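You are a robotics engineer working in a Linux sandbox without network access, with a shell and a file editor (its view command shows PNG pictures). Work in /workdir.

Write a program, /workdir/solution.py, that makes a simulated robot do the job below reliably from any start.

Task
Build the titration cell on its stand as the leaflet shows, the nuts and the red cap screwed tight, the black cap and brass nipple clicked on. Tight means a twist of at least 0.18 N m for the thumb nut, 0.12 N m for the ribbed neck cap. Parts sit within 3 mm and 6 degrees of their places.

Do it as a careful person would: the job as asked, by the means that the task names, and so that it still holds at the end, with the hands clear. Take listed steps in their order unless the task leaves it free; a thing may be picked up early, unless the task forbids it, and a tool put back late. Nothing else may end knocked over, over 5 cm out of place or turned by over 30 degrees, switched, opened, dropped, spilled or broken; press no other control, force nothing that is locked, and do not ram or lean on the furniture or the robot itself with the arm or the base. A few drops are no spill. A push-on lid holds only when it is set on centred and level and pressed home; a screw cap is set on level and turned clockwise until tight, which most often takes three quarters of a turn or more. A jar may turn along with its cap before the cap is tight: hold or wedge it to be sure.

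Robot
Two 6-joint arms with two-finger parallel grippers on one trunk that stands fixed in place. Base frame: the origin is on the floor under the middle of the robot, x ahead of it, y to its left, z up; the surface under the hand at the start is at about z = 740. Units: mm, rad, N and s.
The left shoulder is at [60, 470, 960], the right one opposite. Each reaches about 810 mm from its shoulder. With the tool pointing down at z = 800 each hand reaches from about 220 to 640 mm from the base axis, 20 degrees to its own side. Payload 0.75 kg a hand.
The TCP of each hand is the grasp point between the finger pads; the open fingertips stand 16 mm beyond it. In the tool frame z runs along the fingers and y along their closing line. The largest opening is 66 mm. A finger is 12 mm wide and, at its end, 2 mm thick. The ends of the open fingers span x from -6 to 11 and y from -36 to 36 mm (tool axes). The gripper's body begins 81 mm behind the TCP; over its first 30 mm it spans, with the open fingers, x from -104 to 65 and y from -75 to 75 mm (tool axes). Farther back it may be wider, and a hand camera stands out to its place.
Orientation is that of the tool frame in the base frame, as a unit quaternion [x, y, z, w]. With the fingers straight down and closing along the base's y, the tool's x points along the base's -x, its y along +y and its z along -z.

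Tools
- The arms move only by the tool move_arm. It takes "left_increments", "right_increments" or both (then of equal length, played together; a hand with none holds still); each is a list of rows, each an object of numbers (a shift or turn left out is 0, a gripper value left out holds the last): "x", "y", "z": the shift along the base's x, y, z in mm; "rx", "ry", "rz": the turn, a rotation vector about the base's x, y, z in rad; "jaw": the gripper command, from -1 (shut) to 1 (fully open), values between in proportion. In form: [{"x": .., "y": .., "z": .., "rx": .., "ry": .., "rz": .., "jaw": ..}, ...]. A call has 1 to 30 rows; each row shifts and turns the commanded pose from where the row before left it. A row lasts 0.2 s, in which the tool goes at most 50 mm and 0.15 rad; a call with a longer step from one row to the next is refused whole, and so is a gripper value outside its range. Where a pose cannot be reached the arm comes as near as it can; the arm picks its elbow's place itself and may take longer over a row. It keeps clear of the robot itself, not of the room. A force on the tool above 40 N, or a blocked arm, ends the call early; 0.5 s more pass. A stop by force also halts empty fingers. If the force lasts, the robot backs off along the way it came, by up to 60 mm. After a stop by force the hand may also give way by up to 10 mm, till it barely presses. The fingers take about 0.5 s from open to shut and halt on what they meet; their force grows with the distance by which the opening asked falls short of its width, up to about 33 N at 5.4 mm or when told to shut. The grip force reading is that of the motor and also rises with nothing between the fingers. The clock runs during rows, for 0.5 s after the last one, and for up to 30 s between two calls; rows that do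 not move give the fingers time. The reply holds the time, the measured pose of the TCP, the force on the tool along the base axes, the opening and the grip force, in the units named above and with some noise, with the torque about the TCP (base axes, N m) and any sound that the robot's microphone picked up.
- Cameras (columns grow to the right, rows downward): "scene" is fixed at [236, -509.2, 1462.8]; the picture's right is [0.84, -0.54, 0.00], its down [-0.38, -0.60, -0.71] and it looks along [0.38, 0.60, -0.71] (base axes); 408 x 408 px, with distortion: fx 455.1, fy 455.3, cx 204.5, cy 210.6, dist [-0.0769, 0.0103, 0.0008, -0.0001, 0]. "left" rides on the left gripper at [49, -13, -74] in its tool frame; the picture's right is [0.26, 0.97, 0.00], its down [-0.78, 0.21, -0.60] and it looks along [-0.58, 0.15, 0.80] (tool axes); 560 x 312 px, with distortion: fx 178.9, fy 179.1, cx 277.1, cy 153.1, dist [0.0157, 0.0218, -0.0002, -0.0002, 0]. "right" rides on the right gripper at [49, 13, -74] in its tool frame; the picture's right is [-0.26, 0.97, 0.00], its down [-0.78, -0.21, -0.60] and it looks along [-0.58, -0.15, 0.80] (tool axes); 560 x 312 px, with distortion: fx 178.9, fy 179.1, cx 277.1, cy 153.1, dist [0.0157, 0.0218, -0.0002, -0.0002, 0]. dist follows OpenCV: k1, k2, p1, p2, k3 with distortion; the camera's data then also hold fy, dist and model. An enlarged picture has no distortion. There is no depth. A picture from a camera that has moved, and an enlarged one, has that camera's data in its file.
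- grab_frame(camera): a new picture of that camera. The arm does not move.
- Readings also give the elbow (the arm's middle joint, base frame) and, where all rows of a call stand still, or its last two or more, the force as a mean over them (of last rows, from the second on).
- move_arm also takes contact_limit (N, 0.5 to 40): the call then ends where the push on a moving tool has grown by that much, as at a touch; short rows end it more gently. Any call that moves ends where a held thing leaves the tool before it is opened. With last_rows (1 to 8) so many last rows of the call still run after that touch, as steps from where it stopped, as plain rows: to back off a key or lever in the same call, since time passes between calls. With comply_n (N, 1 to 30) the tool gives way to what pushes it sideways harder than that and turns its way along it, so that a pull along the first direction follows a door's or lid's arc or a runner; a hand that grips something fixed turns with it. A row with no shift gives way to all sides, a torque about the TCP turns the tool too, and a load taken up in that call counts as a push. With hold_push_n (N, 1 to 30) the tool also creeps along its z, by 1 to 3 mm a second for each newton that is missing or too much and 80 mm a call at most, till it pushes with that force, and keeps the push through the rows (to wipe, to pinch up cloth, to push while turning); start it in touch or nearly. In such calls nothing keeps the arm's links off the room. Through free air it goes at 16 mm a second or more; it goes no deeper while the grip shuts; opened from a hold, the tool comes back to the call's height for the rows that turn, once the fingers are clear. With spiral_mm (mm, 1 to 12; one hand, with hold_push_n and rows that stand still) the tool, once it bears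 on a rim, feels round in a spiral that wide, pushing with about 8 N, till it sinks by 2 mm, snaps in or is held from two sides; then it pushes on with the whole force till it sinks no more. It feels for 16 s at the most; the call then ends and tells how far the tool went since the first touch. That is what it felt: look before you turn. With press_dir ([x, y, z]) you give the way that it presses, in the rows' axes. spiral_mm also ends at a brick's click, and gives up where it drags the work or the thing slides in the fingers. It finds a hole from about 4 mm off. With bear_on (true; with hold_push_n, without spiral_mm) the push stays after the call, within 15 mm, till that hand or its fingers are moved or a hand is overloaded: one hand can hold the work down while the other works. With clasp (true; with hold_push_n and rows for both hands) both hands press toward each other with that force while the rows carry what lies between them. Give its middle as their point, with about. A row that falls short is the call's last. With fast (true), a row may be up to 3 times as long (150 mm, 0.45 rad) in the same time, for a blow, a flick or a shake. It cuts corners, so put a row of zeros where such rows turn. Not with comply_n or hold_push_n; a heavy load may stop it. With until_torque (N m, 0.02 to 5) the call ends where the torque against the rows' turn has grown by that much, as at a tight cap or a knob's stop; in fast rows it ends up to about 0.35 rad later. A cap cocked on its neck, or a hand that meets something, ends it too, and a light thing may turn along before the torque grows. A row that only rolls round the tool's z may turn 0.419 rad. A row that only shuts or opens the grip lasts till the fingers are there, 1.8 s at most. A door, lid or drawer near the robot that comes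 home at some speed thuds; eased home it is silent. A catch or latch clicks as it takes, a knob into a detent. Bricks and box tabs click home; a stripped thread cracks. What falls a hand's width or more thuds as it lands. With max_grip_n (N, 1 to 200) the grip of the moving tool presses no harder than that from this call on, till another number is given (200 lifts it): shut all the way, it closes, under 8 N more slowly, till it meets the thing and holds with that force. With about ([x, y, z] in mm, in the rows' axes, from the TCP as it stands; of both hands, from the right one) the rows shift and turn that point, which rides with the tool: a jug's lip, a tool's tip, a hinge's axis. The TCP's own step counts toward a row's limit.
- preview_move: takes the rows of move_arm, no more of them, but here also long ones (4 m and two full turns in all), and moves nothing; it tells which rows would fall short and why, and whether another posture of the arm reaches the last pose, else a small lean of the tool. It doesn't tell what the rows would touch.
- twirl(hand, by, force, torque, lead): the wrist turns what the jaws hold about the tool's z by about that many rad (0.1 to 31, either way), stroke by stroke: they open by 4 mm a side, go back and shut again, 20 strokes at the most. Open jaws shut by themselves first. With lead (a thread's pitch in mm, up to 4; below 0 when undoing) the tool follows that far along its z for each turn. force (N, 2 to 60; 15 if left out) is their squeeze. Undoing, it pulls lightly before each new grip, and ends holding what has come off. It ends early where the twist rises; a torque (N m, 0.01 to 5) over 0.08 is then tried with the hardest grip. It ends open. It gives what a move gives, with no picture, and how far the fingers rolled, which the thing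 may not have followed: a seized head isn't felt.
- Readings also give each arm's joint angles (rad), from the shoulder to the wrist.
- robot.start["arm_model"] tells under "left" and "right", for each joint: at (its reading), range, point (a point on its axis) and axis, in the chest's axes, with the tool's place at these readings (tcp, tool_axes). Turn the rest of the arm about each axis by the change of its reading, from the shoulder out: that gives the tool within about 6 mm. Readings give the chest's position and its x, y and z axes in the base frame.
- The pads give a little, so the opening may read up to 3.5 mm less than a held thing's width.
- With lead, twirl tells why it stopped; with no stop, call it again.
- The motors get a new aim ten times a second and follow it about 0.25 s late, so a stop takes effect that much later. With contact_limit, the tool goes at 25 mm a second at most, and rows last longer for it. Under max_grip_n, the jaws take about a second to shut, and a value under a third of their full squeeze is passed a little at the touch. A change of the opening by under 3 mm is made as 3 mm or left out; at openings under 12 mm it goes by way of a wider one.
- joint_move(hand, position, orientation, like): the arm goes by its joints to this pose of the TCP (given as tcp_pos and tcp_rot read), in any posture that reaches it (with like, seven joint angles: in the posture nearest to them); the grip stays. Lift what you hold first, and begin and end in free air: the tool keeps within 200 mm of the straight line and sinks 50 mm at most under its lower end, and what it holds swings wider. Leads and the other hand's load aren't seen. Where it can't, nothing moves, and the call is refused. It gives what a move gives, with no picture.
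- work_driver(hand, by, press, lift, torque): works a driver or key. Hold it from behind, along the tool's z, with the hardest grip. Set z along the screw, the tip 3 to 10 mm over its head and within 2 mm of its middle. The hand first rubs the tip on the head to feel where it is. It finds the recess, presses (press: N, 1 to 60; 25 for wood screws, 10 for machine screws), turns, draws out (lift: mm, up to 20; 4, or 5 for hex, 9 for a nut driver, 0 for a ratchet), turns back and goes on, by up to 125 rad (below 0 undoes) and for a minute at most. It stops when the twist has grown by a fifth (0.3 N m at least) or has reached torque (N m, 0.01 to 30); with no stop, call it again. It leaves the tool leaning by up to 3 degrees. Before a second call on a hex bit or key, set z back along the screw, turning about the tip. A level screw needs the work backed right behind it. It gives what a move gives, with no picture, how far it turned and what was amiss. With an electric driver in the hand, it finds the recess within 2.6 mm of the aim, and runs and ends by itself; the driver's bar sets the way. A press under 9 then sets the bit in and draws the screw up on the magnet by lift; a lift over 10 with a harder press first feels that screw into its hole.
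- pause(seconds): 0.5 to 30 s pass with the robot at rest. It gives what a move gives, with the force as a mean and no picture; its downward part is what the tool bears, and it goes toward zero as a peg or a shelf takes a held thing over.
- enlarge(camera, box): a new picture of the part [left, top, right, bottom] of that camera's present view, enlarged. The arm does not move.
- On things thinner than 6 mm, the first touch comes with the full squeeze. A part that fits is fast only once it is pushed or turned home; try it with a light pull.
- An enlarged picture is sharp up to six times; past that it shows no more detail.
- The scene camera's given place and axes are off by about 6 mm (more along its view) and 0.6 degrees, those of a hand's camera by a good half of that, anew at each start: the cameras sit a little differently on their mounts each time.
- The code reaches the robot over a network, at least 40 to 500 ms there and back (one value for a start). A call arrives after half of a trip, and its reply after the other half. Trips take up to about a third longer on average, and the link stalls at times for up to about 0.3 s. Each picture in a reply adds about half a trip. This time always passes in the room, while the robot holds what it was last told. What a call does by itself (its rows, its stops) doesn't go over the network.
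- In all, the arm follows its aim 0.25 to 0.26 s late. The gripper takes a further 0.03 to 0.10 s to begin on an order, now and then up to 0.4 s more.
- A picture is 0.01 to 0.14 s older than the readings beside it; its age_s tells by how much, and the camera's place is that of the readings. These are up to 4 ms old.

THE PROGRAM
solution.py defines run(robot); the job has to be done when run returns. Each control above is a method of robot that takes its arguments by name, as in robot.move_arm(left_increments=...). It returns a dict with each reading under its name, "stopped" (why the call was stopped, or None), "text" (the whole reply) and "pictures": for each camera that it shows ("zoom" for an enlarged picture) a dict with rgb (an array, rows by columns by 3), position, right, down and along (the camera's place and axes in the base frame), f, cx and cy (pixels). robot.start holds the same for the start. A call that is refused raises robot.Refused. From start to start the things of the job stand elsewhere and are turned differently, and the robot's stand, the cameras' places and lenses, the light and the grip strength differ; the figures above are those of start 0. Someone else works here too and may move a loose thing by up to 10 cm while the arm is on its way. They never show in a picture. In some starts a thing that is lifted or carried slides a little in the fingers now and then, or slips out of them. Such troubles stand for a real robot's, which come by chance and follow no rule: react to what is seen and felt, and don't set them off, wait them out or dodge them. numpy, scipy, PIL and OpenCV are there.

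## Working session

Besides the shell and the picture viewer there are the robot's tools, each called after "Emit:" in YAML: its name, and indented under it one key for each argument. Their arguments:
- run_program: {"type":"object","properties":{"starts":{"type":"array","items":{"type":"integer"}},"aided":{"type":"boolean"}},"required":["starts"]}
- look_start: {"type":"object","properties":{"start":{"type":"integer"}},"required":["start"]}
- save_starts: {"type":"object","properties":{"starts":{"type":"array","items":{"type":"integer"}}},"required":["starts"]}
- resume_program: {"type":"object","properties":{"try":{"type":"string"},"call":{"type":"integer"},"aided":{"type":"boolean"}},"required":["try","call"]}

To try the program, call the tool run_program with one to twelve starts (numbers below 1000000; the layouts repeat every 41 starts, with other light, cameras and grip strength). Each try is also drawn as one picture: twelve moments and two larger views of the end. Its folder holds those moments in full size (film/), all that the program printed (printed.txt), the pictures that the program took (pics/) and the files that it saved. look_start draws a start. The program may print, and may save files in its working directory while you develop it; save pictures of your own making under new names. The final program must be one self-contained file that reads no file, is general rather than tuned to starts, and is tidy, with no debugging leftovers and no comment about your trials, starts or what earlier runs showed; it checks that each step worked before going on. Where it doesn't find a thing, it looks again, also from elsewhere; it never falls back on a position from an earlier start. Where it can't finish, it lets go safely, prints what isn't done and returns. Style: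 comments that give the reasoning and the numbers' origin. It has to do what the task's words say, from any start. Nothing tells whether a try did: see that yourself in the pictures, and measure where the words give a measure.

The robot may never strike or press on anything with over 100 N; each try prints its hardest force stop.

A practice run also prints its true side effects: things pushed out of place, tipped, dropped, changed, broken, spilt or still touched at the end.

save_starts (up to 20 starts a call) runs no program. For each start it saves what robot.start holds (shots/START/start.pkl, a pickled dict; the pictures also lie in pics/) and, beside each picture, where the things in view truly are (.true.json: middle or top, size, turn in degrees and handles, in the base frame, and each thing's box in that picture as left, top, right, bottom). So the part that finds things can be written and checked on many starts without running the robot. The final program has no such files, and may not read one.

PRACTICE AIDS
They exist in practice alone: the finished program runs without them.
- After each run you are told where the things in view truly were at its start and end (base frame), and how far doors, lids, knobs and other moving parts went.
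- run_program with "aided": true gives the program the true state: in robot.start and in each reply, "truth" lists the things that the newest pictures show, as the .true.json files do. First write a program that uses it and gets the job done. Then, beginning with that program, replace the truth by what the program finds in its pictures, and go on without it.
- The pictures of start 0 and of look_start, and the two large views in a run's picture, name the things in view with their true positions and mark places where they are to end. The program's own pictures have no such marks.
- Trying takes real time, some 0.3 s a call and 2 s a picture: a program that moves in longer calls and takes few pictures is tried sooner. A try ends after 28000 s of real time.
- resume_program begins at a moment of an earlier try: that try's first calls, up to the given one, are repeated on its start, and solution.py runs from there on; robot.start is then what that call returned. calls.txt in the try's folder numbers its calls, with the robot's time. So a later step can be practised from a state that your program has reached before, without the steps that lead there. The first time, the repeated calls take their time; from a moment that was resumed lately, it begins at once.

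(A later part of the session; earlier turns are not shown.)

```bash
        yield self.click_on, "black cap", Seat(t["indicator"], (0, 0, 23.8), 8), Grip((17, 21), 6)
        yield self.place, "bead tube", Seat(t["generator"], (0, 0, 27), 11)
        yield self.place, "stopper", Seat(t["bead tube"], (0, 0, 47.3), 10)

    def work(self):
        if not self.done:
            self.survey()
            self.done.append("survey")
            self.save("survey")
        stand = self.named["stand"]
        if "stand" not in self.done:
            self.persist(stand, None, lambda: self.pull_near(stand))
            self.done.append("stand")
            self.save("stand")
        for do, name, seat, *more in self.steps():
            if name not in self.done:
                self.left.snapped = self.right.snapped = False
                self.persist(self.named[name], seat, lambda: do(self.named[name], seat, *more))
                self.done.append(name)
                self.save(name)
        for arm in self.arms:
            self.park(arm)
E
python3 - <<'E'
import sys; sys.path.insert(0,'/workdir/dev')
from sub import sub
sub('src/60_bench.py',('''    def add(self, name, kind, parent=None, at=(480, 50, TABLE)):
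        """A thing in its place on another, or else about the middle of the bench."""
        thing = self.named[name] = Thing(self.belief, name, kind)
        thing.put(parent, at, np.eye(3), SLOT_SPREAD)
        thing.home = parent and (parent, at)
        return thing
''','''    def add(self, name, kind, home=None):
        """A thing in its pocket or hole, or else about the middle of the bench."""
        thing = self.named[name] = Thing(self.belief, name, kind, home)
        thing.put(*((home.base, home.at) if home else (None, (480, 50, TABLE))), np.eye(3), SLOT_SPREAD)
        return thing
'''))
sub('src/30_belief.py',('''    """A thing of the job. Its origin is the middle of its underside."""

    def __init__(self, belief, name, kind):''','''    """A thing of the job. Its home is the pocket or hole that it comes from, if any."""

    def __init__(self, belief, name, kind, home):'''),('name, kind, None\n','name, kind, home\n'))
sub('src/70_find.py',('self.add(name, kind, tray, (x, y, 4 - kind.foot))','self.add(name, kind, Seat(tray, (x, y, 4 - kind.foot), 6))'),
('self.add(name, kind, rack, (x, 0, RACK.top))','self.add(name, kind, Seat(rack, (x, 0, RACK.top), -kind.foot))'))
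s=open('/workdir/src/80_skills.py').read(); a=s.index('class Seat:'); b=s.index('def on_bench')
seat=s[a:b]; open('/workdir/src/80_skills.py','w').write(s[:a]+s[b:])
sub('src/60_bench.py',('class Room:',seat+'class Room:'))
sub('dev/go.py',("else: g=Rig(Log(robot)); g.done=[]","else: g=Rig(Log(robot))"),
("    for a in g.arms: a.limits[4,0]=0.27\n","    homes(g)\n"),
("def resume(","""def homes(g):
    for t in g.named.values():
        if isinstance(t.home,tuple): t.home=Seat(*t.home,6 if t.home[0].name=='tray' else -t.kind.foot)
def resume("""))
sub('dev/off.py',("    g.log=lambda","    homes(g)\n    g.log=lambda"))
E
python3 dev/build.py; cat > /tmp/a.py <<'E'
import sys; sys.path.insert(0,'/workdir/dev')
from off import *
for k,v in {**LOOSE,**{k:v[0] for k,v in {**POCKETS,**HOLES}.items()}}.items(): print(k,[round(lean(R)/DEG) for R in v.rests()],end='; ')
print()
for st in (2,3,5,6,7,8,9,10,11,12):
    g=load('043_start%d'%st,'cup'); t=g.named; bar=t['stir bar']; cup=t['cup']
    along = bearing(cup.pose()[1].T @ t["stand"].R[:, 0])
    turns = [rz(along + end) @ ry(side * np.pi / 2) for end in (0, np.pi) for side in (1, -1)]
    seats=[Seat(cup, np.array([0,0,43.5]) - R[:, 2] * 12.5, 36, R,keyed=True, play=4) for R in turns]
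    t0=time.time(); w=g.plan(bar,seats); a,b=g.detour(bar,seats)
    print(st,'%.0fs'%(time.time()-t0),[(round(w.ease,1),w.arm and w.arm.side,w.arm and round(lean(-w.hand[1])/DEG)) for w in (w,a,b)],a.seat and a.seat.at)
    g=load('043_start%d'%st,'survey'); g.workplace(g.named['stand'])
E
time python3 /tmp/a.py
```

```text
head [0]; gasket [0, 90, 180]; red cap [0, 90, 180]; first nut [0, 90, 180]; second nut [0, 90, 180]; black cap [0, 90, 180]; nipple [0, 90]; cup [0, 90, 180]; first sleeve [0, 80, 180]; second sleeve [0, 80, 180]; third sleeve [0, 80, 180]; septum [0, 74, 180]; first spacer [0, 90, 180]; second spacer [0, 90, 180]; stir bar [90]; stopper [0, 90, 180]; gas inlet [85]; generator [86, 180]; bead tube [90, 180]; indicator [87]; 
2 10s [(np.float64(-16.7), 'right', 50), (np.float64(-13.1), 'right', 50), (np.float64(1.8), 'left', 90)] [299.2 -33.7 746.5]
workplace 7.27 [527.2  80.5 740. ] [400. 100. 740.] ['gasket']
3 11s [(np.float64(-16.7), 'right', 50), (np.float64(-12.7), 'right', 57), (np.float64(1.7), 'left', 90)] [299.2 -33.7 746.5]
workplace 2.08 [470.3  86.3 740. ] [400. 100. 740.] []
5 10s [(np.float64(-15.4), 'right', 0), (np.float64(-12.6), 'right', 50), (np.float64(0.4), 'left', 90)] [296.2 -70.8 746.5]
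workplace 2.45 [459.9  68.9 740. ] [380.  80. 740.] []
6 9s [(np.float64(-15.3), 'right', 0), (np.float64(-12.9), 'right', 50), (np.float64(-7.8), 'right', 100)] [ 296.2 -210.8  746.5]
workplace 2.65 [472.6  92.  740. ] [370.  30. 740.] []
7 11s [(np.float64(-15.4), 'right', 0), (np.float64(-10.9), 'right', 57), (np.float64(-1.1), 'right', 90)] [ 379.2 -286.2  746.5]
workplace 2.34 [477.8  50.  740. ] [380.   0. 740.] []
8 11s [(np.float64(-15.4), 'right', 0), (np.float64(-11.8), 'right', 57), (np.float64(-17.0), 'right', 55)] [ 363.8 -270.8  746.5]
workplace 6.40 [497.3  76.5 740. ] [410. 100. 740.] ['gasket']
9 10s [(np.float64(-15.4), 'right', 0), (np.float64(-10.9), 'right', 57), (np.float64(-8.4), 'right', 100)] [ 359.2 -166.2  746.5]
workplace 1.70 [459.2  65.2 740. ] [390.  30. 740.] []
10 10s [(np.float64(-19.9), 'right', 50), (np.float64(-12.5), 'right', 50), (np.float64(-15.0), 'left', 62)] [ 290.  -152.5  746.5]
workplace 7.08 [518.8  86.7 740. ] [400. 110. 740.] ['gasket']
11 11s [(np.float64(-15.4), 'right', 0), (np.float64(-13.1), 'right', 50), (np.float64(1.6), 'left', 90)] [299.2 -33.7 746.5]
workplace 2.56 [493.2  55.5 740. ] [400.  90. 740.] []
12 12s [(np.float64(-15.4), 'right', 0), (np.float64(-12.0), 'right', 50), (np.float64(0.5), 'right', 90)] [ 379.2 -246.2  746.5]
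workplace 3.73 [530.6  93.5 740. ] [370.  10. 740.] []
real	1m50.238s
user	1m50.233s
sys	0m0.104s
```

```bash
cd /workdir; ls; wc -l src/*.py dev/*.py; cat dev/build.py dev/go.py dev/off.py
```

```text
dev
pics
runs
shots
solution.py
src
start0
   208 src/10_geometry.py
   171 src/20_parts.py
   136 src/30_belief.py
   260 src/40_arm.py
   282 src/50_vision.py
   203 src/60_bench.py
   140 src/70_find.py
   351 src/80_skills.py
   109 src/82_fasten.py
   204 src/90_job.py
    51 dev/aid.py
     6 dev/build.py
  2064 dev/core.py
    43 dev/dims.py
    38 dev/fitdims.py
    10 dev/fits.py
    27 dev/go.py
    47 dev/harness.py
   125 dev/kin.py
    23 dev/live.py
    19 dev/mont.py
    18 dev/off.py
     5 dev/offl.py
    28 dev/parts.py
    14 dev/rec.py
    11 dev/slides.py
    18 dev/sm.py
     5 dev/sub.py
    11 dev/sur.py
    33 dev/sv.py
    14 dev/tries.py
   191 dev/vis.py
  4865 total
import glob,sys
def text(upto='99'):
    return ''.join(open(f).read() for f in sorted(glob.glob('/workdir/src/*.py')) if f.split('/')[-1][:2]<=upto)
if __name__=='__main__':
    open('/workdir/dev/core.py','w').write(text())
    if len(sys.argv)>1: open('/workdir/solution.py','w').write(text())
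from harness import *
import traceback,glob,re
class Rig(Dev,Job):
    stop=None
    def save(s,name):
        Dev.save(s,name.replace(' ','_'))
        if name==s.stop: raise KeyboardInterrupt
def homes(g):
    for t in g.named.values():
        if isinstance(t.home,tuple): t.home=Seat(*t.home,6 if t.home[0].name=='tray' else -t.kind.foot)
def resume(robot,run,name):
    d=glob.glob('/workdir/runs/%s'%run)[0]; n=int(re.findall(r'SAVED %s call (\d+)'%name,open(d+'/log.txt').read())[-1])
    g=restore(d+'/state_%s.pkl'%name,robot,n)
    kinds={'stand':STAND,'tray':TRAY,'rack':RACK,'leaflet':LEAFLET,**LOOSE,**{k:v[0] for k,v in {**POCKETS,**HOLES}.items()}}
    for k,t in g.named.items(): t.kind=kinds[k]
    homes(g)
    return g
def go(robot,stop=None,state=None):
    if state: g=resume(robot,*state)
    else: g=Rig(Log(robot))
    g.stop=stop
    try: g.work(); print('ALL DONE')
    except KeyboardInterrupt: print('stopped after',stop)
    except Exception as e:
        g.log('FAILED',traceback.format_exc()); g.save('failed'); print('FAILED after',g.done[-1:],repr(e))
    g.log('cpu',time.process_time())
    return g
from go import *
class Null:
    start={}; Refused=OSError
def load(run,name):
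    os.chdir('/tmp')
    d=glob.glob('/workdir/runs/%s'%run)[0]
    g=restore(d+'/state_%s.pkl'%name,Null())
    kinds={'stand':STAND,'tray':TRAY,'rack':RACK,'leaflet':LEAFLET,**LOOSE,**{k:v[0] for k,v in {**POCKETS,**HOLES}.items()}}
    for k,t in g.named.items(): t.kind=kinds[k]
    homes(g)
    g.log=lambda *a:print(*map(fmt,a))
    return g
import kin
def pic(run,n):
    d='/workdir/runs/'+run; ns=[c[0] for c in kin.load(d) if c[1]=='enlarge']
    fs=sorted(glob.glob(d+'/pics/*_zoom.png'),key=lambda f:int(f.split('/')[-1].split('_')[0]))
    assert len(fs)==len(ns),(len(fs),len(ns))
    return cv2.imread(fs[ns.index(n)])
```

```bash
cd /workdir; cat src/10_geometry.py src/20_parts.py
```

```text
import collections
import itertools

import cv2
import numpy as np
from scipy.spatial import ConvexHull
from scipy.spatial.transform import Rotation

EX, EY, EZ = np.eye(3)
DEG = np.pi / 180


class Trouble(Exception):
    """The job cannot go on; the text says why."""


class Hitch(Trouble):
    """Something went otherwise than planned, which calls for a new look and a new try."""


# ----------------------------------------------------------------------------
# Geometry. Lengths are in mm and angles in rad; a pose is a pair (p, R).
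# ----------------------------------------------------------------------------

def norm(v):
    return np.linalg.norm(v, axis=-1)


def unit(v):
    v = np.asarray(v, float)
    return v / np.maximum(norm(v), 1e-12)[..., None]


def wrap(angle):
    return (angle + np.pi) % (2 * np.pi) - np.pi


def turn(w):
    """The rotation matrix of a rotation vector."""
    return cv2.Rodrigues(np.asarray(w, float))[0]


def rotvec(R):
    return Rotation.from_matrix(R).as_rotvec()


def ry(angle):
    c, s = np.cos(angle), np.sin(angle)
    return np.array([[c, 0, s], [0, 1, 0], [-s, 0, c]])


def rz(angle):
    c, s = np.cos(angle), np.sin(angle)
    return np.array([[c, -s, 0], [s, c, 0], [0, 0, 1]])


def bearing(v):
    return np.arctan2(v[1], v[0])


def swing(a, b):
    """The shortest rotation that takes the direction a to the direction b."""
    axis = np.cross(a, b)
    return turn(unit(axis) * np.arctan2(norm(axis), np.dot(a, b)))


def lean(R):
    """The angle between a frame's z and its parent's."""
    return np.arccos(np.clip(R[2, 2], -1, 1))


def tool(azimuth, tilt, roll=0.0):
    """A hand pointing down, its fingers then swung out by tilt toward azimuth."""
    return rz(azimuth) @ ry(np.pi - tilt) @ rz(roll)


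def twist_map(p, R, about):
    """Takes a small shift and turn of the point p, in the axes R, to the
    shift of the point `about` and the turn, in the base's axes."""
    return np.block([[R, np.cross(R.T, about - p).T], [np.zeros((3, 3)), R]])


class Lathe:
    """A solid of revolution about z: a closed profile of (radius, height),
    running outward along the bottom, up the outside and back over the top.

    glass: hides nothing.  plain: corners that leave no line in a picture.
    lines: further circles that do.  drawn=False: only blocks views and moves.
    """

    def __init__(self, profile, at=(0, 0, 0), glass=False, plain=(), lines=(), drawn=True):
        self.profile, self.at = np.array(profile, float), np.array(at, float)
        self.glass, self.plain, self.lines, self.drawn = glass, plain, lines, drawn
        self.sides = np.roll(self.profile, -1, 0) - self.profile
        self.radius = self.profile[:, 0].max()
        self.corners = self.at + list(itertools.product(
            (-self.radius, self.radius), (-self.radius, self.radius),
            (self.profile[:, 1].min(), self.profile[:, 1].max())))

    def edges(self, eye, step):
        """Points, tangents and outward normals of its circles and its outline."""
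        def ring(r, z, normal, a):
            c, s = np.cos(a), np.sin(a)
            return (np.stack([r * c, r * s, z + 0 * a], 1), np.stack([-s, c, 0 * a], 1),
                    np.stack([normal[0] * c, normal[0] * s, normal[1] + 0 * a], 1))

        def around(r):
            count = max(12, int(2 * np.pi * r / step))
            return (np.arange(count) + 0.5) * 2 * np.pi / count

        eye = eye - self.at
        normals = unit(self.sides[:, ::-1] * [1, -1])
        found = [ring(r, z, (0.7, 0.7), around(r)) for r, z in self.lines]
        for i, ((r, z), side, normal) in enumerate(zip(self.profile, self.sides, normals)):
            if r > 0 and i not in self.plain:
                found.append(ring(r, z, unit(normal + normals[i - 1]), around(r)))
            # The outline of a cone is the two lines where a ray just grazes it.
            if side[1] > 0.5 * step:
                cos = (r - normal[1] * (eye[2] - z) / normal[0]) / max(norm(eye[:2]), 1e-6)
                count = max(1, int(norm(side) / step))
                k = (np.arange(count) + 0.5) / count
                for sign in (1, -1) if abs(cos) < 1 else ():
                    a = np.full(count, bearing(eye) + sign * np.arccos(cos))
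                    P, _, N = ring(r + k * side[0], z + k * side[1], normal, a)
                    found.append((P, ring(0, 0, unit(side), a)[2], N))
        P, T, N = (np.vstack(a) for a in zip(*found))
        return P + self.at, T, N

    def hides(self, eye, P):
        """Which of the sight lines from the eye to the points it cuts."""
        hidden = np.zeros(len(P), bool)
        o, d = eye - self.at, P - eye
        dd, od, oo = (d[:, :2] ** 2).sum(1) + 1e-9, d[:, :2] @ o[:2], o[:2] @ o[:2]
        near = np.flatnonzero(oo - od * od / dd < self.radius ** 2)
        if self.glass or not len(near):
            return hidden
        dd, od, dz = dd[near], od[near], d[near, 2] + 1e-9
        for (r0, z0), (r1, z1) in zip(self.profile, self.profile + self.sides):
            if abs(z1 - z0) < 1e-6:
                t = (z0 - o[2]) / dz
                rr = oo + 2 * t * od + t * t * dd
                hidden[near] |= (t > 0) & (t < 1) & ((rr - r0 * r0) * (rr - r1 * r1) < 0)
            elif r0 + r1 > 0:
                k = (r1 - r0) / (z1 - z0)
                m = r0 + k * (o[2] - z0)
                a, b = dd - (k * dz) ** 2 + 1e-12, od - m * k * dz
                square = b * b - a * (oo - m * m)
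                for sign in (1, -1):
                    t = (sign * np.sqrt(np.maximum(square, 0)) - b) / a
                    z = o[2] + t * dz
                    hidden[near] |= (square > 0) & (t > 0) & (t < 1) & ((z - z0) * (z - z1) < 0)
        return hidden

    def distance(self, P):
        """From the points to its surface; below zero inside."""
        d = (np.c_[norm((P - self.at)[:, :2]), P[:, 2] - self.at[2]])[:, None] - self.profile
        t = np.clip((d * self.sides).sum(2) / ((self.sides ** 2).sum(1) + 1e-9), 0, 1)
        level = d[..., 1] / (self.sides[:, 1] + 1e-9)
        crossed = (level >= 0) & (level < 1) & (d[..., 0] < level * self.sides[:, 0])
        return norm(d - t[..., None] * self.sides).min(1) * np.where(crossed.sum(1) % 2, -1, 1)


class Hull:
    """The convex solid spanned by some corners. It blocks views and moves."""
    drawn = False

    def __init__(self, corners):
        self.corners = np.array(corners, float)
        self.mesh = ConvexHull(self.corners)
        self.planes = np.unique(self.mesh.equations.round(6), axis=0)

    def hides(self, eye, P):
        rate = (P - eye) @ self.planes[:, :3].T + 1e-9
        t = -(self.planes[:, :3] @ eye + self.planes[:, 3]) / rate
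        enter = np.where(rate < 0, t, 0).max(1)
        return np.maximum(enter, 0) < np.where(rate > 0, t, 1).min(1).clip(max=1)

    def distance(self, P):
        return (P @ self.planes[:, :3].T + self.planes[:, 3]).max(1)


class Block(Hull):
    """A box between two corners. Rounded edges show only as its outline."""

    def __init__(self, low, high, drawn=True, rounding=0.0):
        self.middle, self.half = np.add(high, low) / 2, np.subtract(high, low) / 2
        self.drawn, self.rounding = drawn, rounding
        signs = np.array(list(itertools.product((1, -1), repeat=3)))
        super().__init__(np.vstack([self.middle + signs * (self.half - rounding * (1 - axis))
                                    for axis in np.eye(3)[:3 if rounding else 1]]))

    def edges(self, eye, step):
        found, axes, inner = [(np.zeros((0, 3)),) * 3], np.eye(3), self.half - self.rounding
        for a, s1, s2 in itertools.product(range(3), (1, -1), (1, -1)):
            count = max(1, int(2 * inner[a] / step))
            k = (2 * np.arange(count)[:, None] + 1) / count - 1
            side = s1 * axes[a - 1] + s2 * axes[a - 2]
            at, normal = self.middle + side * inner, 0.7 * side
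            if self.rounding:
                normal = unit(np.cross(axes[a], at - eye))
                normal *= np.sign(normal @ side)
            if (normal * side >= 0).all():
                found.append((at + self.rounding * normal + k * axes[a] * inner, axes[a] + 0 * k, normal + 0 * k))
        return tuple(np.vstack(a) for a in zip(*found))

    def distance(self, P):
        out = abs(P - self.middle) - self.half
        return norm(np.maximum(out, 0)) + np.minimum(out.max(1), 0)


def skin(solid, step):
    """Points about `step` apart on a solid's surface."""
    found = []
    if isinstance(solid, Lathe):
        for corner, side in zip(solid.profile, solid.sides):
            for r, z in np.linspace(corner, corner + side, 2 + int(norm(side) / step))[1:]:
                a = np.linspace(0, 2 * np.pi, 1 + int(2 * np.pi * r / step), endpoint=False)
                found.append(solid.at + np.c_[r * np.cos(a), r * np.sin(a), z + 0 * a])
        return np.vstack(found)
    for triangle in solid.corners[solid.mesh.simplices]:
        n = 1 + int(2 * norm(triangle - triangle[[1, 2, 0]]).max() / step)
        found.append(np.array([(i, j, n - i - j) for i in range(n + 1) for j in range(n + 1 - i)]) / n @ triangle)
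    P = np.vstack(found)
    return np.vstack([solid.corners, P[np.unique((P // step).astype(int), axis=0, return_index=True)[1]]])


# ----------------------------------------------------------------------------
# The parts. Their sizes were measured by fitting outlines to enlarged pictures.
# A part's origin lies on its axis, in the face that bears it when it is fitted.
# ----------------------------------------------------------------------------

TABLE = 740.0


class Grip:
    """Where the fingers take a thing.

    band: the heights between which they may hold it.  width: its thickness there.
    at: the upright line that they close on.  wall: or the radius of a wall round
    that line.
    """

    def __init__(self, band, width, at=(0, 0), wall=0.0):
        self.band, self.width, self.at, self.wall = band, width, at, wall

    def places(self, R):
        """For a hand turned so in the thing's axes, where it has the middle of its
        pads (x = 3.5) on the line and their lowest corner at the foot of the band.
        The tips go well past the line; short of it they squeeze a round thing out."""
        low, high = self.band
        middle, past, cos, sin = (low + min(high, low + 16)) / 2, 8, -R[2, 2], norm(R[:2, 2])
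        if cos > 0.5:
            past = max((middle - low - 5 * sin) / cos, 4.5)
            middle = low + 5 * sin + past * cos
        return [[*self.at, middle] - R @ [3.5, y, 16 - past] for y in {self.wall, -self.wall}]


class Kind:
    """What is alike in all things of one sort.

    colour: what catches the eye on it, if anything does.  patch: the middle and
    radius of that, if it is not the whole.  keyed: its turn about z matters.
    """

    def __init__(self, solids, grip=None, colour=None, patch=None, keyed=False):
        self.solids, self.grip, self.colour, self.keyed = solids, grip, colour, keyed
        self.skin = np.vstack([skin(s, 3 + np.ptp(s.corners[:, 0]) / 30) for s in solids])
        self.foot, self.top = self.skin[:, 2].min(), self.skin[:, 2].max()
        self.radius = norm(self.skin[:, :2]).max()
        self.patch = np.array(patch or (0, 0, (self.foot + self.top) / 2, self.radius))

    def rests(self):
        """The turns in which it can lie on a level top: upright, on its side, upside
        down. On an end it stays only if it may lean by 11 degrees without toppling."""
        if self.keyed:
            return [np.eye(3)]
        outline = np.c_[norm(self.skin[:, :2]), self.skin[:, 2] - self.skin[:, 2].mean()].round(2)
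        hull, faces = ConvexHull(np.vstack([outline, outline * [-1, 1]])), []
        for ends, (out, up, offset) in zip(hull.points[hull.simplices], hull.equations):
            along = ends @ [up, -out]
            faces.append((min(-along.min(), along.max()) / -offset, np.arctan2(out, -up)))
        side = max(face for face in faces if 1 < face[1] < 2.1)[1]
        ends = [abs(angle) for margin, angle in faces if margin > 0.2 and abs(np.sin(angle)) < 0.01]
        return [ry(angle) for angle in sorted([side, *ends])]


def tube(bore, outside, low, high, **options):
    return Lathe([(bore, low), (outside, low), (outside, high), (bore, high)], **options)


def rod(*outline, **options):
    """A solid through these (radius, height) corners, from the bottom up."""
    return Lathe([(0, outline[0][1]), *outline, (0, outline[-1][1])], **options)


def mark(radius, height, x, y):
    """A circle that shows on a face."""
    return Lathe([(0, height - 0.1), (radius, height), (0, height)], (x, y, 0), glass=True)


# Colours as View.tints measures them against the bench top.
BLACK, BLUE, BRASS = (0.05, -0.03, -0.42), (-0.39, 0.54, -0.3), (0.27, -0.72, -0.18)
GREEN, ORANGE, RED = (-0.65, -0.45, -0.33), (0.63, -1.0, -0.12), (1.05, 0.0, -0.25)
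PALE_BLUE, YELLOW = (-0.19, 0.28, -0.16), (0.24, -1.22, -0.17)

PORTS = {"green": (-16.5, -16.5), "yellow": (16.5, 16.5), "blue": (-16.5, 16.5)}
NECK = (16.5, -16.5)
POSTS = ((-55, 0), (55, 0))

STAND = Kind([Block((-74.9, -64.8, 0), (74.9, 64.8, 40), rounding=3.8),
              Lathe([(26.53, 40), (33.8, 40), (33.8, 52), (28.45, 52), (26.53, 50)])]
             + [rod((3.95, 40), (3.95, 144.7), (2.8, 147), at=(*at, 0)) for at in POSTS],
             Grip((43, 52), 7.3, wall=30.15), BLACK, (0, 0, 47, 40), keyed=True)
TRAY = Kind([Block((-105.4, -52.4, 0), (110, 47.9, 10))], None, PALE_BLUE, (0, 0, 10, 70), keyed=True)
RACK = Kind([Block((-105, -20, 78), (105, 20, 89.7)), Block((-105, -35, 0), (105, 35, 7)),
             Block((-105, -20, 7), (-97, 20, 78)), Block((97, -20, 7), (105, 20, 78))],
            None, YELLOW, (75, 0, 102, 12), keyed=True)      # its patch is the indicator in it
LEAFLET = Kind([Block((0, -211, 0), (3, 211, 303))], keyed=True)

HEAD = Kind([Block((-37, -37, 0), (37, 37, 14)), Block((37, -17, 0), (71, 17, 14)),
             Block((-71, -17, 0), (-37, 17, 14)), tube(5.3, 7.5, 14, 28, at=(*NECK, 0), plain=(0,))]
            + [mark(4.6, 14, *at) for at in POSTS]
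            + [mark(r, 14, *at) for at in PORTS.values() for r in (8.63, 14.45)],
            Grip((16.5, 28), 15.5, at=NECK), YELLOW, (*PORTS["yellow"], 14, 18), keyed=True)
CUP = Kind([Lathe([(0, 0), (25, 0), (25, 16), (33, 28), (33, 74.6), (31, 74.6), (31, 29), (23, 17), (23, 3), (0, 3)],
                  glass=True, plain=(2, 3, 5, 6, 7, 8), lines=[(33, z) for z in (34.5, 46.5, 58.5)])],
           Grip((62, 74.6), 3.5, wall=32))
GASKET = Kind([Lathe([(35.2, -6), (37.4, -6), (37.4, 3.9), (30.2, 3.9), (30.2, 0), (35.2, 0)])],
              Grip((0.8, 3.9), 7.2, wall=33.8), ORANGE, (0, 0, 0, 45))
SPACER = Kind([Lathe([(4.4, 0), (8.92, 0), (8.92, 79.3), (6.2, 79.3), (4.4, 77)])], Grip((52, 75), 17.8),
              patch=(0, 0, 40, 24))
STIR_BAR = Kind([rod((2.2, 0), (3.85, 1.3), (4.45, 4), (4.45, 21), (3.85, 23.7), (2.2, 25), plain=(3, 4))],
                Grip((8, 17), 8.9), patch=(0, 0, 12.5, 9))
NUT = Kind([Lathe([(4.3, 0), (8.3, 0), (8.3, 4.9), (13.8, 4.9), (13.8, 15.7), (4.3, 15.7)])],
           Grip((3.5, 15.7), 27.6), BLACK)
SEPTUM = Kind([rod((4.8, -9.6), (4.8, 0), (7.55, 0), (7.55, 5.1))], Grip((0, 5.1), 15.1))
RED_CAP = Kind([Lathe([(8.3, 0), (12.43, 0), (12.43, 19.9), (4.4, 19.9), (4.4, 17), (8.3, 17)])],
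               Grip((6, 19.9), 24.8), RED)
SLEEVE = Kind([Lathe([(5.55, -12.5), (8.2, -12.5), (8.2, 0), (10.44, 0), (10.44, 8.5), (7.3, 8.5), (5.55, 6.5)])],
              Grip((1.5, 8.5), 20.9))
GAS_INLET = Kind([rod((8.86, 0), (8.86, 19.7), (3.96, 19.7), (3.96, 27), (3, 28)),
                  rod((2.5, -74), (2.5, -25), (4.8, -20), (4.8, 0))], Grip((6, 19.7), 17.7), GREEN, (0, 0, 10, 11))
INDICATOR = Kind([rod((8.9, 0), (8.9, 23.8), (3.96, 23.8), (3.96, 31), (3, 32)),
                  rod((3, -72), (4.8, -70), (4.8, 0), glass=True)], Grip((8, 23.8), 17.8), YELLOW, (0, 0, 12, 11))
GENERATOR = Kind([Lathe([(0, 0), (9.41, 0), (9.41, 27), (6.22, 27), (5.04, 25.8), (5.04, 14), (0, 14)],
                        lines=[(9.41, 13.5)]),
                  rod((3, -74), (4.8, -72), (4.8, 0), glass=True)], Grip((10, 27), 18.8), BLUE, (0, 0, 13, 11))
NIPPLE = Kind([Lathe([(4.2, 0), (7.48, 0), (7.48, 12.7), (2.9, 12.7), (2.9, 20), (2.2, 25.1), (0, 25.1), (0, 9),
                      (4.2, 9)], plain=(4,), lines=[(7.48, 8.6)])], Grip((3, 12.7), 15), BRASS)
BLACK_CAP = Kind([Lathe([(4.2, 0), (7.97, 0), (7.97, 14.9), (6, 17), (0, 17), (0, 9), (4.2, 9)],
                        lines=[(7.97, 9.2)])], Grip((3.5, 14.9), 15.9), BLACK)
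BEAD_TUBE = Kind([rod((4.6, -11), (4.6, 0), (9, 0), (10.5, 2.8), (10.5, 33), (8, 37.2), plain=(4, 5)),
                  tube(5.5, 8, 37.2, 47.3, glass=True)], Grip((14, 32), 21), patch=(0, 0, 18, 18))
STOPPER = Kind([rod((4.8, -10), (4.8, 0), (7.87, 0), (7.87, 11.2))], Grip((2, 11.2), 15.7))

# The tray's pockets, 55 mm apart and 6 deep, and the rack's holes, 50 mm apart.
POCKETS = {"first sleeve": (SLEEVE, -82.5, -27.5), "second sleeve": (SLEEVE, -27.5, -27.5),
           "third sleeve": (SLEEVE, 27.5, -27.5), "septum": (SEPTUM, 82.5, -27.5),
           "first spacer": (SPACER, -82.5, 27.5), "second spacer": (SPACER, -27.5, 27.5),
           "stir bar": (STIR_BAR, 27.5, 27.5), "stopper": (STOPPER, 82.5, 27.5)}
HOLES = {"gas inlet": (GAS_INLET, -75), "generator": (GENERATOR, -25),
         "bead tube": (BEAD_TUBE, 25), "indicator": (INDICATOR, 75)}
# In the order of the search: what has been found is not taken for something smaller.
LOOSE = {"head": HEAD, "gasket": GASKET, "red cap": RED_CAP, "first nut": NUT, "second nut": NUT,
         "black cap": BLACK_CAP, "nipple": NIPPLE, "cup": CUP}

# The gripper in the tool's axes, carved from pictures of it. A finger's y
# counts from its inner face.
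FINGER = Hull([(x, y, z) for z, xs, ys in (
    (16, (-1.5, 8.5), (0, 2)), (0, (-8, 12.5), (0, 8.5)), (-30, (-21, 22), (2, 22)),
    (-48, (-28, 30), (4, 25.5)), (-70, (-21, 22), (5, 27))) for x in xs for y in ys])
PALM = [Hull([(i * x, j * y, z) for x, y in ((22, 75), (38, 30)) for i in (1, -1) for j in (1, -1)
              for z in (-70, -106)]),
        Block((-38, -32, -200), (38, 32, -106), drawn=False),
        Block((-104, -30, -150), (-38, 30, -92), drawn=False),
        Block((40, -24, -92), (63, 24, -68), drawn=False)]
FINGER_SKIN = np.vstack([(P := skin(FINGER, 2.5))[P[:, 2] > -5], (P := skin(FINGER, 6))[P[:, 2] <= -5]])
PALM_SKIN = np.vstack([skin(solid, 9) for solid in PALM])
LINK = rod((45, -45), (45, 345), drawn=False)
```

```bash
cd /workdir; cat src/30_belief.py src/40_arm.py
```

```text
# ----------------------------------------------------------------------------
# What is known, and how well. One Kalman filter holds the errors of the arms'
# readings, of the cameras' mounts and of the place of every thing, so that
# each picture both finds things and calibrates the robot.
# ----------------------------------------------------------------------------

class Belief:
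    def __init__(self):
        self.cov = np.zeros((0, 0))
        self.owners = []

    def enlist(self, owner, spread):
        first = len(self.cov)
        owner.belief, owner.states = self, slice(first, first + len(spread))
        self.cov = np.pad(self.cov, (0, len(spread)))
        self.owners.append(owner)
        self.reset(owner.states, spread)

    def reset(self, states, spread):
        self.fade(states, 0.0, spread)

    def fade(self, states, keep, spread):
        """Keeps a share of what is known of these states; the rest is new chance."""
        self.cov[states] *= keep
        self.cov[:, states] *= keep
        self.cov[states, states] += (1 - keep ** 2) * np.diag(np.square(spread))

    def update(self, A, prior, found, information):
        """The quantities A x, whose covariance was `prior`, came out as
        `found` in a fit that added this much information."""
        gain = np.linalg.solve(prior, A @ self.cov).T
        after = np.linalg.inv(np.linalg.inv(prior) + information)
        change = gain @ found
        self.cov -= gain @ (prior - after) @ gain.T
        self.cov = (self.cov + self.cov.T) / 2
        for owner in self.owners:
            owner.absorb(change[owner.states])


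class Frame:
    """A pose in a parent's axes; its six states are a shift and a turn."""

    def __init__(self, belief, parent, p, R, spread):
        self.parent, self.p, self.R = parent, np.array(p, float), np.array(R, float)
        belief.enlist(self, spread)

    def base(self):
        return self.parent.pose() if self.parent else (np.zeros(3), np.eye(3))

    def pose(self):
        p, R = self.base()
        return p + R @ self.p, R @ self.R

    def point(self, *local):
        p, R = self.pose()
        return p + R @ local

    def jacobian(self, about):
        """How the states shift the point `about` of this frame, and turn it."""
        J = self.parent.jacobian(about) if self.parent else np.zeros((6, len(self.belief.cov)))
        p, R = self.base()
        J[:, self.states] += twist_map(p + R @ self.p, R, about)
        return J

    def absorb(self, change):
        self.p, self.R = self.p + change[:3], turn(change[3:]) @ self.R

    def put(self, parent, p, R, spread):
        self.parent, self.p, self.R = parent, np.array(p, float), np.array(R, float)
        self.belief.reset(self.states, spread)

    def hand_to(self, parent, spread):
        """Stays where it is, but goes with another parent from now on."""
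        (p, R), (p0, R0) = self.pose(), parent.pose()
        self.put(parent, (p - p0) @ R0, R0.T @ R, spread)

    def loosen(self, spread):
        self.belief.cov[self.states, self.states] += np.diag(np.square(spread))

    def supports(self):
        """Itself, what it rests on, and so on down to the bench."""
        return [self] + (self.parent.supports() if self.parent else [])

    def rides_on(self, other):
        return self is other or (self.parent is not None and self.parent.rides_on(other))


class Body:
    """Solids at a pose."""

    def __init__(self, solids, p, R):
        self.solids, self.p, self.R = solids, p, R
        self.corners = np.vstack([s.corners for s in solids]) @ R.T + p
        low, high = self.corners.min(0), self.corners.max(0)
        self.middle, self.size = (low + high) / 2, norm(high - low) / 2

    def moved(self, twist, about):
        W = turn(twist[3:])
        return Body(self.solids, about + W @ (self.p - about) + twist[:3], W @ self.R)

    def local(self, P):
        return (P - self.p) @ self.R

    def edges(self, eye, step):
        found = [s.edges(self.local(eye), step) for s in self.solids if s.drawn]
        P, T, N = (np.vstack(a) @ self.R.T for a in zip(*found))
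        return P + self.p, T, N

    def hides(self, eye, P):
        hidden = np.zeros(len(P), bool)
        near = np.flatnonzero(norm(np.cross(unit(P - eye), self.middle - eye)) < self.size)
        for solid in self.solids if len(near) else ():
            hidden[near] |= solid.hides(self.local(eye), self.local(P[near]))
        return hidden

    def clearance(self, P, far):
        """The least distance to the points, or `far` if that is less."""
        Q = self.local(P[norm(P - self.middle) < self.size + far])
        for solid in self.solids if len(Q) else ():
            near = ((Q > solid.corners.min(0) - far) & (Q < solid.corners.max(0) + far)).all(1)
            if near.any():
                far = min(far, solid.distance(Q[near]).min())
        return far


class Thing(Frame):
    """A thing of the job. Its home is the pocket or hole that it comes from, if any."""

    def __init__(self, belief, name, kind, home):
        super().__init__(belief, None, np.zeros(3), np.eye(3), np.zeros(6))
        self.name, self.kind, self.home = name, kind, home

    def body(self):
        return Body(self.kind.solids, *self.pose())


# ----------------------------------------------------------------------------
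# The arms.
# ----------------------------------------------------------------------------

# Link lengths and the upper arm's crook, as they follow from the joints'
# points in robot.start["arm_model"].
UPPER_ARM, FOREARM, HAND, CROOK = 305.85, 300.0, 199.8, 0.19597
OPENING = 66.0

# How far the real hand may be from the readings. The task's "2 to 6 degrees"
# are mostly fixed offsets of the joints; then come bending under the arm's
# weight (rad per N m) and the shoulder's place and lean.
ARM_SPREAD = [0.035] * 6 + [0, 3e-4, 5e-4, 5e-3, 5e-3, 0] + [2, 2, 2, 0.004, 0.004, 0]
# What that model leaves over; it is new after about 100 mm of travel.
SLACK_SPREAD = [0.25] * 3 + [0.0015] * 3

# A joint stops short of its aim: it sags (rad per N m of weight), and its
# friction holds it back against the way it moves (rad, and rad per N m).
# These are first guesses; Arm.lag learns the rest from the readings.
SAG = np.array([0, -2.4, -1.3, -15, 0, 0]) / 1000
DRAG = np.array([2.6, 7.0, 7.5, 2.0, 3.0, 3.0]) / 1000
LOAD_DRAG = np.array([0, 1.2, 0, 0, 0, 0]) / 1000
# The joints' stiffness (N m per rad), from their lag while the hand presses.
STIFFNESS = np.array([180, 250, 550, 25, 40, 19])


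class Arm:
    """Steers the real hand, not the command, and is the frame of that hand."""
    parent = None
    rides_on = Frame.rides_on
    point = Frame.point

    def __init__(self, robot, belief, side):
        self.robot, self.side, self.sign = robot, side, 1 if side == "right" else -1
        model = robot.start["arm_model"][side]
        self.shoulder = np.add(model["point"][1], robot.start["chest position"])
        self.limits = np.delete(model["range"], 2, 0)      # the third joint is a dummy
        # Near a straight wrist its two rolls race each other, and the hand strays
        # from its readings by degrees. The wrist is therefore kept bent one way.
        self.limits[4, 0] = 0.27
        self.q = np.delete(model["at"], 2)
        self.gap, self.force = robot.start[side + "_finger_gap"], np.zeros(3)
        self.errors = np.zeros(len(ARM_SPREAD) + len(SLACK_SPREAD))
        belief.enlist(self, ARM_SPREAD + SLACK_SPREAD)
        self.way, self.lag = np.ones(6), np.zeros((2, 6))
        self.aim = self.command = self.other = None
        self.held, self.snapped = 0.0, False      # the opening with which it holds a thing

    # --- kinematics ---

    def chain(self, q):
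        """The hand's pose, and each joint's axis and a point on it."""
        swung = rz(self.sign * q[0])
        elbow = self.shoulder + swung @ ry(q[1] + CROOK)[:, 2] * UPPER_ARM
        fore = swung @ ry(q[1] + q[2])
        wrist = elbow + fore[:, 2] * FOREARM
        rolled = fore @ rz(self.sign * q[3])
        R = rolled @ ry(q[4]) @ rz(self.sign * q[5])
        axes = np.array([self.sign * EZ, swung[:, 1], swung[:, 1],
                         self.sign * fore[:, 2], rolled[:, 1], self.sign * R[:, 2]])
        pivots = np.array([self.shoulder, self.shoulder, elbow, wrist, wrist, wrist])
        return wrist + R[:, 2] * HAND, R, axes, pivots

    def rates(self, q):
        p, _, axes, pivots = self.chain(q)
        return np.vstack([np.cross(axes, p - pivots).T, axes.T])

    def weight(self, q):
        """Torque of the arm's weight at each joint (N m), from rough masses (kg)."""
        _, R, axes, pivots = self.chain(q)
        shoulder, elbow, wrist = pivots[1:4]
        places = np.array([(shoulder + elbow) / 2, (elbow + wrist) / 2, wrist, wrist + 80 * R[:, 2]])
        masses = np.array([1.2, 1.0, 0.4, 0.9]) * (np.arange(6)[:, None] <= [1, 2, 3, 5])
        moments = masses @ places - masses.sum(1)[:, None] * pivots
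        return -9.81e-3 * (moments[:, 1] * axes[:, 0] - moments[:, 0] * axes[:, 1])

    def bent(self, q):
        return q + self.errors[:6] + self.errors[6:12] * self.weight(q)

    def pose(self, q=None):
        """Where the real hand is at these readings."""
        p, R, _, _ = self.chain(self.bent(self.q if q is None else q))
        W, e = turn(self.errors[15:18]), self.errors
        return self.shoulder + W @ (p - self.shoulder) + e[12:15] + e[18:21], turn(e[21:]) @ W @ R

    def solve(self, p, R):
        """The readings at which the real hand has this pose; None if out of reach."""
        W, e = turn(self.errors[15:18]), self.errors
        R = W.T @ turn(-e[21:]) @ R
        wrist = (p - e[12:15] - e[18:21] - self.shoulder) @ W - R[:, 2] * HAND
        cos = (wrist @ wrist - UPPER_ARM ** 2 - FOREARM ** 2) / (2 * UPPER_ARM * FOREARM)
        # Nearly straight, the elbow answers a mm with a degree; folded up, the
        # hand comes too near the upper arm and the trunk.
        if not -0.75 < cos < 0.985:
            return None
        bend = np.arccos(cos)
        rise = (np.arctan2(norm(wrist[:2]), wrist[2])
                - np.arctan2(FOREARM * np.sin(bend), UPPER_ARM + FOREARM * cos))
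        M = (rz(bearing(wrist)) @ ry(rise + bend)).T @ R
        q = np.array([self.sign * bearing(wrist), rise - CROOK, bend + CROOK,
                      self.sign * bearing(M[:, 2]), lean(M), self.sign * np.arctan2(M[2, 1], -M[2, 0])])
        q = q - (self.bent(q) - q)
        return q if ((q > self.limits[:, 0] + 0.08) & (q < self.limits[:, 1] - 0.08)).all() else None

    def strain(self, q):
        """How awkward a posture is, counted like mm of clearance: a nearly straight elbow
        or wrist, a forearm rolled over, and most of all a joint with no way left to go."""
        if q is None:
            return np.inf
        bend, spare = q[2] - CROOK, np.minimum(q - self.limits[:, 0], self.limits[:, 1] - q).min()
        return (12 * max(0, 0.65 - bend) + 10 * max(0, 0.55 - q[4]) + 0.5 * abs(q[3])
                + 100 * max(0, 0.35 - bend, 0.15 - spare))

    def jacobian(self, about):
        J = np.zeros((6, len(self.belief.cov)))
        p = self.pose()[0]
        at_hand = twist_map(p, np.eye(3), about)
        joints = at_hand @ self.rates(self.bent(self.q))
        J[:, self.states] = np.hstack([joints, joints * self.weight(self.q),
                                       twist_map(self.shoulder, np.eye(3), about), at_hand])
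        return J

    def absorb(self, change):
        self.errors += change

    def bodies(self, q=None):
        """Its two fingers, its palm and its two links."""
        q = self.q if q is None else q
        (p, R), joints = self.pose(q), self.chain(self.bent(q))[3][1:4]
        return ([Body([FINGER], p + s * R[:, 1] * self.gap / 2, R * [1, s, 1]) for s in (1, -1)] + [Body(PALM, p, R)]
                + [Body([LINK], a, swing(EZ, unit(b - a))) for a, b in zip(joints, joints[1:])])

    def sharpened(self, q, p, R=None):
        """Joint readings come in whole mrad; a pose read with them is finer."""
        p0, R0, _, _ = self.chain(q)
        J = self.rates(q)
        A, b = [np.eye(6) / 4e-4, J[:3] / 0.08], [np.zeros(6), (p - p0) / 0.08]
        if R is not None:
            A, b = [np.eye(6) / 4e-3, J[:3] / 0.05, J[3:] / 2e-4], [b[0], (p - p0) / 0.05, rotvec(R @ R0.T) / 2e-4]
        return q + np.linalg.lstsq(np.vstack(A), np.concatenate(b), rcond=None)[0]

    def note(self, reply):
        q = self.sharpened(np.delete(reply[self.side + "_joint angles"], 2), reply[self.side + "_tcp_pos"])
        keep = np.exp(-norm(self.rates(q) @ (q - self.q) * [1, 1, 1, 200, 200, 200]) / 100)
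        self.belief.fade(slice(self.states.stop - 6, self.states.stop), keep, SLACK_SPREAD)
        self.errors[18:] *= keep
        self.q, self.gap = q, reply[self.side + "_finger_gap"]
        self.force = np.array(reply.get(self.side + "_mean force", reply[self.side + "_ft_force"]))

    # --- motion ---

    def call(self, name, **arguments):
        try:
            reply = getattr(self.robot, name)(**arguments)
        except self.robot.Refused as refusal:
            raise Hitch("the robot refused a move: %s" % refusal)
        self.note(reply)
        self.other.note(reply)
        self.snapped |= "snap" in reply["text"]
        return reply

    def lead(self, q, push=np.zeros(3)):
        """By how much the aim has to be ahead for the joints to come to q and push so.
        A goal beyond what the hand touches would not do for a push: the shoulder
        stays behind, the wrist goes on, and the push is askew."""
        weight = self.weight(q)
        return (SAG * weight + self.way * (DRAG + LOAD_DRAG * abs(weight))
                + (self.lag[0] * (1 - self.way) + self.lag[1] * (1 + self.way)) / 2
                + push @ self.rates(q)[:3] / 1000 / STIFFNESS)

    def relax(self):
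        """Aims at where the hand would stay without friction, so that it neither
        presses on what it holds nor creeps when it is shaken."""
        self.way = np.zeros(6)
        self.send(self.rows([self.q + self.lead(self.q)]))

    def anchor(self):
        """Rows only add to the command, which no reading gives. A joint move
        to where the hand is makes the command known."""
        self.aim = self.q + self.lead(self.q)
        p, R, _, _ = self.chain(self.aim)
        self.command = p, R
        self.call("joint_move", hand=self.side, position=p.tolist(),
                  orientation=Rotation.from_matrix(R).as_quat().tolist(),
                  like=np.insert(self.aim, 2, 0).tolist())

    def rows(self, aims, most=0.13):
        """Rows through these joint aims, split to stay under 50 mm and `most` rad."""
        rows = []
        for aim in aims:
            steps = np.array([self.rates(q) @ (aim - self.aim) for q in (self.aim, (self.aim + aim) / 2, aim)])
            count = 1 + int(max(norm(steps[:, :3]).max() / 42, norm(steps[:, 3:]).max() / most))
            for q in np.linspace(self.aim, aim, count + 1)[1:]:
                (p, R, _, _), (p0, R0) = self.chain(q), self.command
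                # Rounded as the robot rounds them, or the command would drift.
                shift, spin = (p - p0).round(1), (rotvec(R @ R0.T) / DEG).round(2) * DEG
                self.command = p0 + shift, turn(spin) @ R0
                rows.append(dict(zip(("x", "y", "z", "rx", "ry", "rz"), np.r_[shift, spin].tolist())))
            self.aim = aim
        return rows

    def send(self, rows, **options):
        for first in range(0, len(rows), 30):
            reply = self.call("move_arm", **{self.side + "_increments": rows[first:first + 30]}, **options)
            if reply["stopped"] or "out of reach" in reply["text"]:
                self.anchor()
                break
        if self.gap < min(0.5 * self.held, 2.5):
            self.held = 0.0
            raise Hitch("it slipped out of the %s hand" % self.side)
        return reply

    def follow(self, path, learn=0.6, jaw=None, push=np.zeros(3)):
        """Through these readings, one to a row, with friction allowed for."""
        aims, last = [], self.q
        for q in path:
            self.way = np.where(abs(q - last) > 5e-4, np.sign(q - last), self.way)
            aims.append(q + self.lead(q, push))
            last = q
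        rows = self.rows(aims)
        if jaw is not None and not self.held:
            rows[0]["jaw"] = float(2 * jaw / OPENING - 1)
        if self.send(rows)["stopped"]:
            raise Hitch("the %s arm was stopped on its way" % self.side)
        # Each aim also has some chance error, so only a share of a miss is learnt.
        miss = learn * np.clip(path[-1] - self.q, -0.02, 0.02)
        self.lag += miss * (0.75 + np.outer([-0.25, 0.25], self.way))

    def bear(self, q, force):
        """Pushes straight down from q."""
        return self.send(self.rows([q + self.lead(q, -force * EZ)]))

    def roll(self, to, step, **options):
        """Turns the last joint alone, `step` rad to a row; the others rest on their friction."""
        return self.send(self.rows([np.r_[self.aim[:5], self.sign * to]], step), **options)

    def joint_path(self, start, goal, step=30):
        """Evenly in the joints, about `step` mm to a row."""
        change = goal - start
        span = max(norm(self.rates((start + goal) / 2)[:3] @ change), abs(change).max() * 250)
        return list(np.linspace(start, goal, 2 + int(span / step))[1:])

    def line(self, start, goal, step=10):
        """Straight from one pose to another; None if some of it is out of reach."""
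        shift, spin = goal[0] - start[0], rotvec(goal[1] @ start[1].T)
        count = 1 + int(max(norm(shift), norm(spin) * 150) / step)
        path = [self.solve(start[0] + k * shift, turn(k * spin) @ start[1])
                for k in np.arange(1, count + 1) / count]
        return None if any(q is None for q in path) else path

    def eased(self, path):
        """The same path with its last step drawn out, so that nothing overshoots."""
        before = path[-2] if len(path) > 1 else self.q
        return path[:-1] + [before + k * (path[-1] - before) for k in (0.6, 0.9, 1)]

    def jaw(self, opening):
        self.held = 0.0
        self.send([{"jaw": float(2 * opening / OPENING - 1)}, {}])
```

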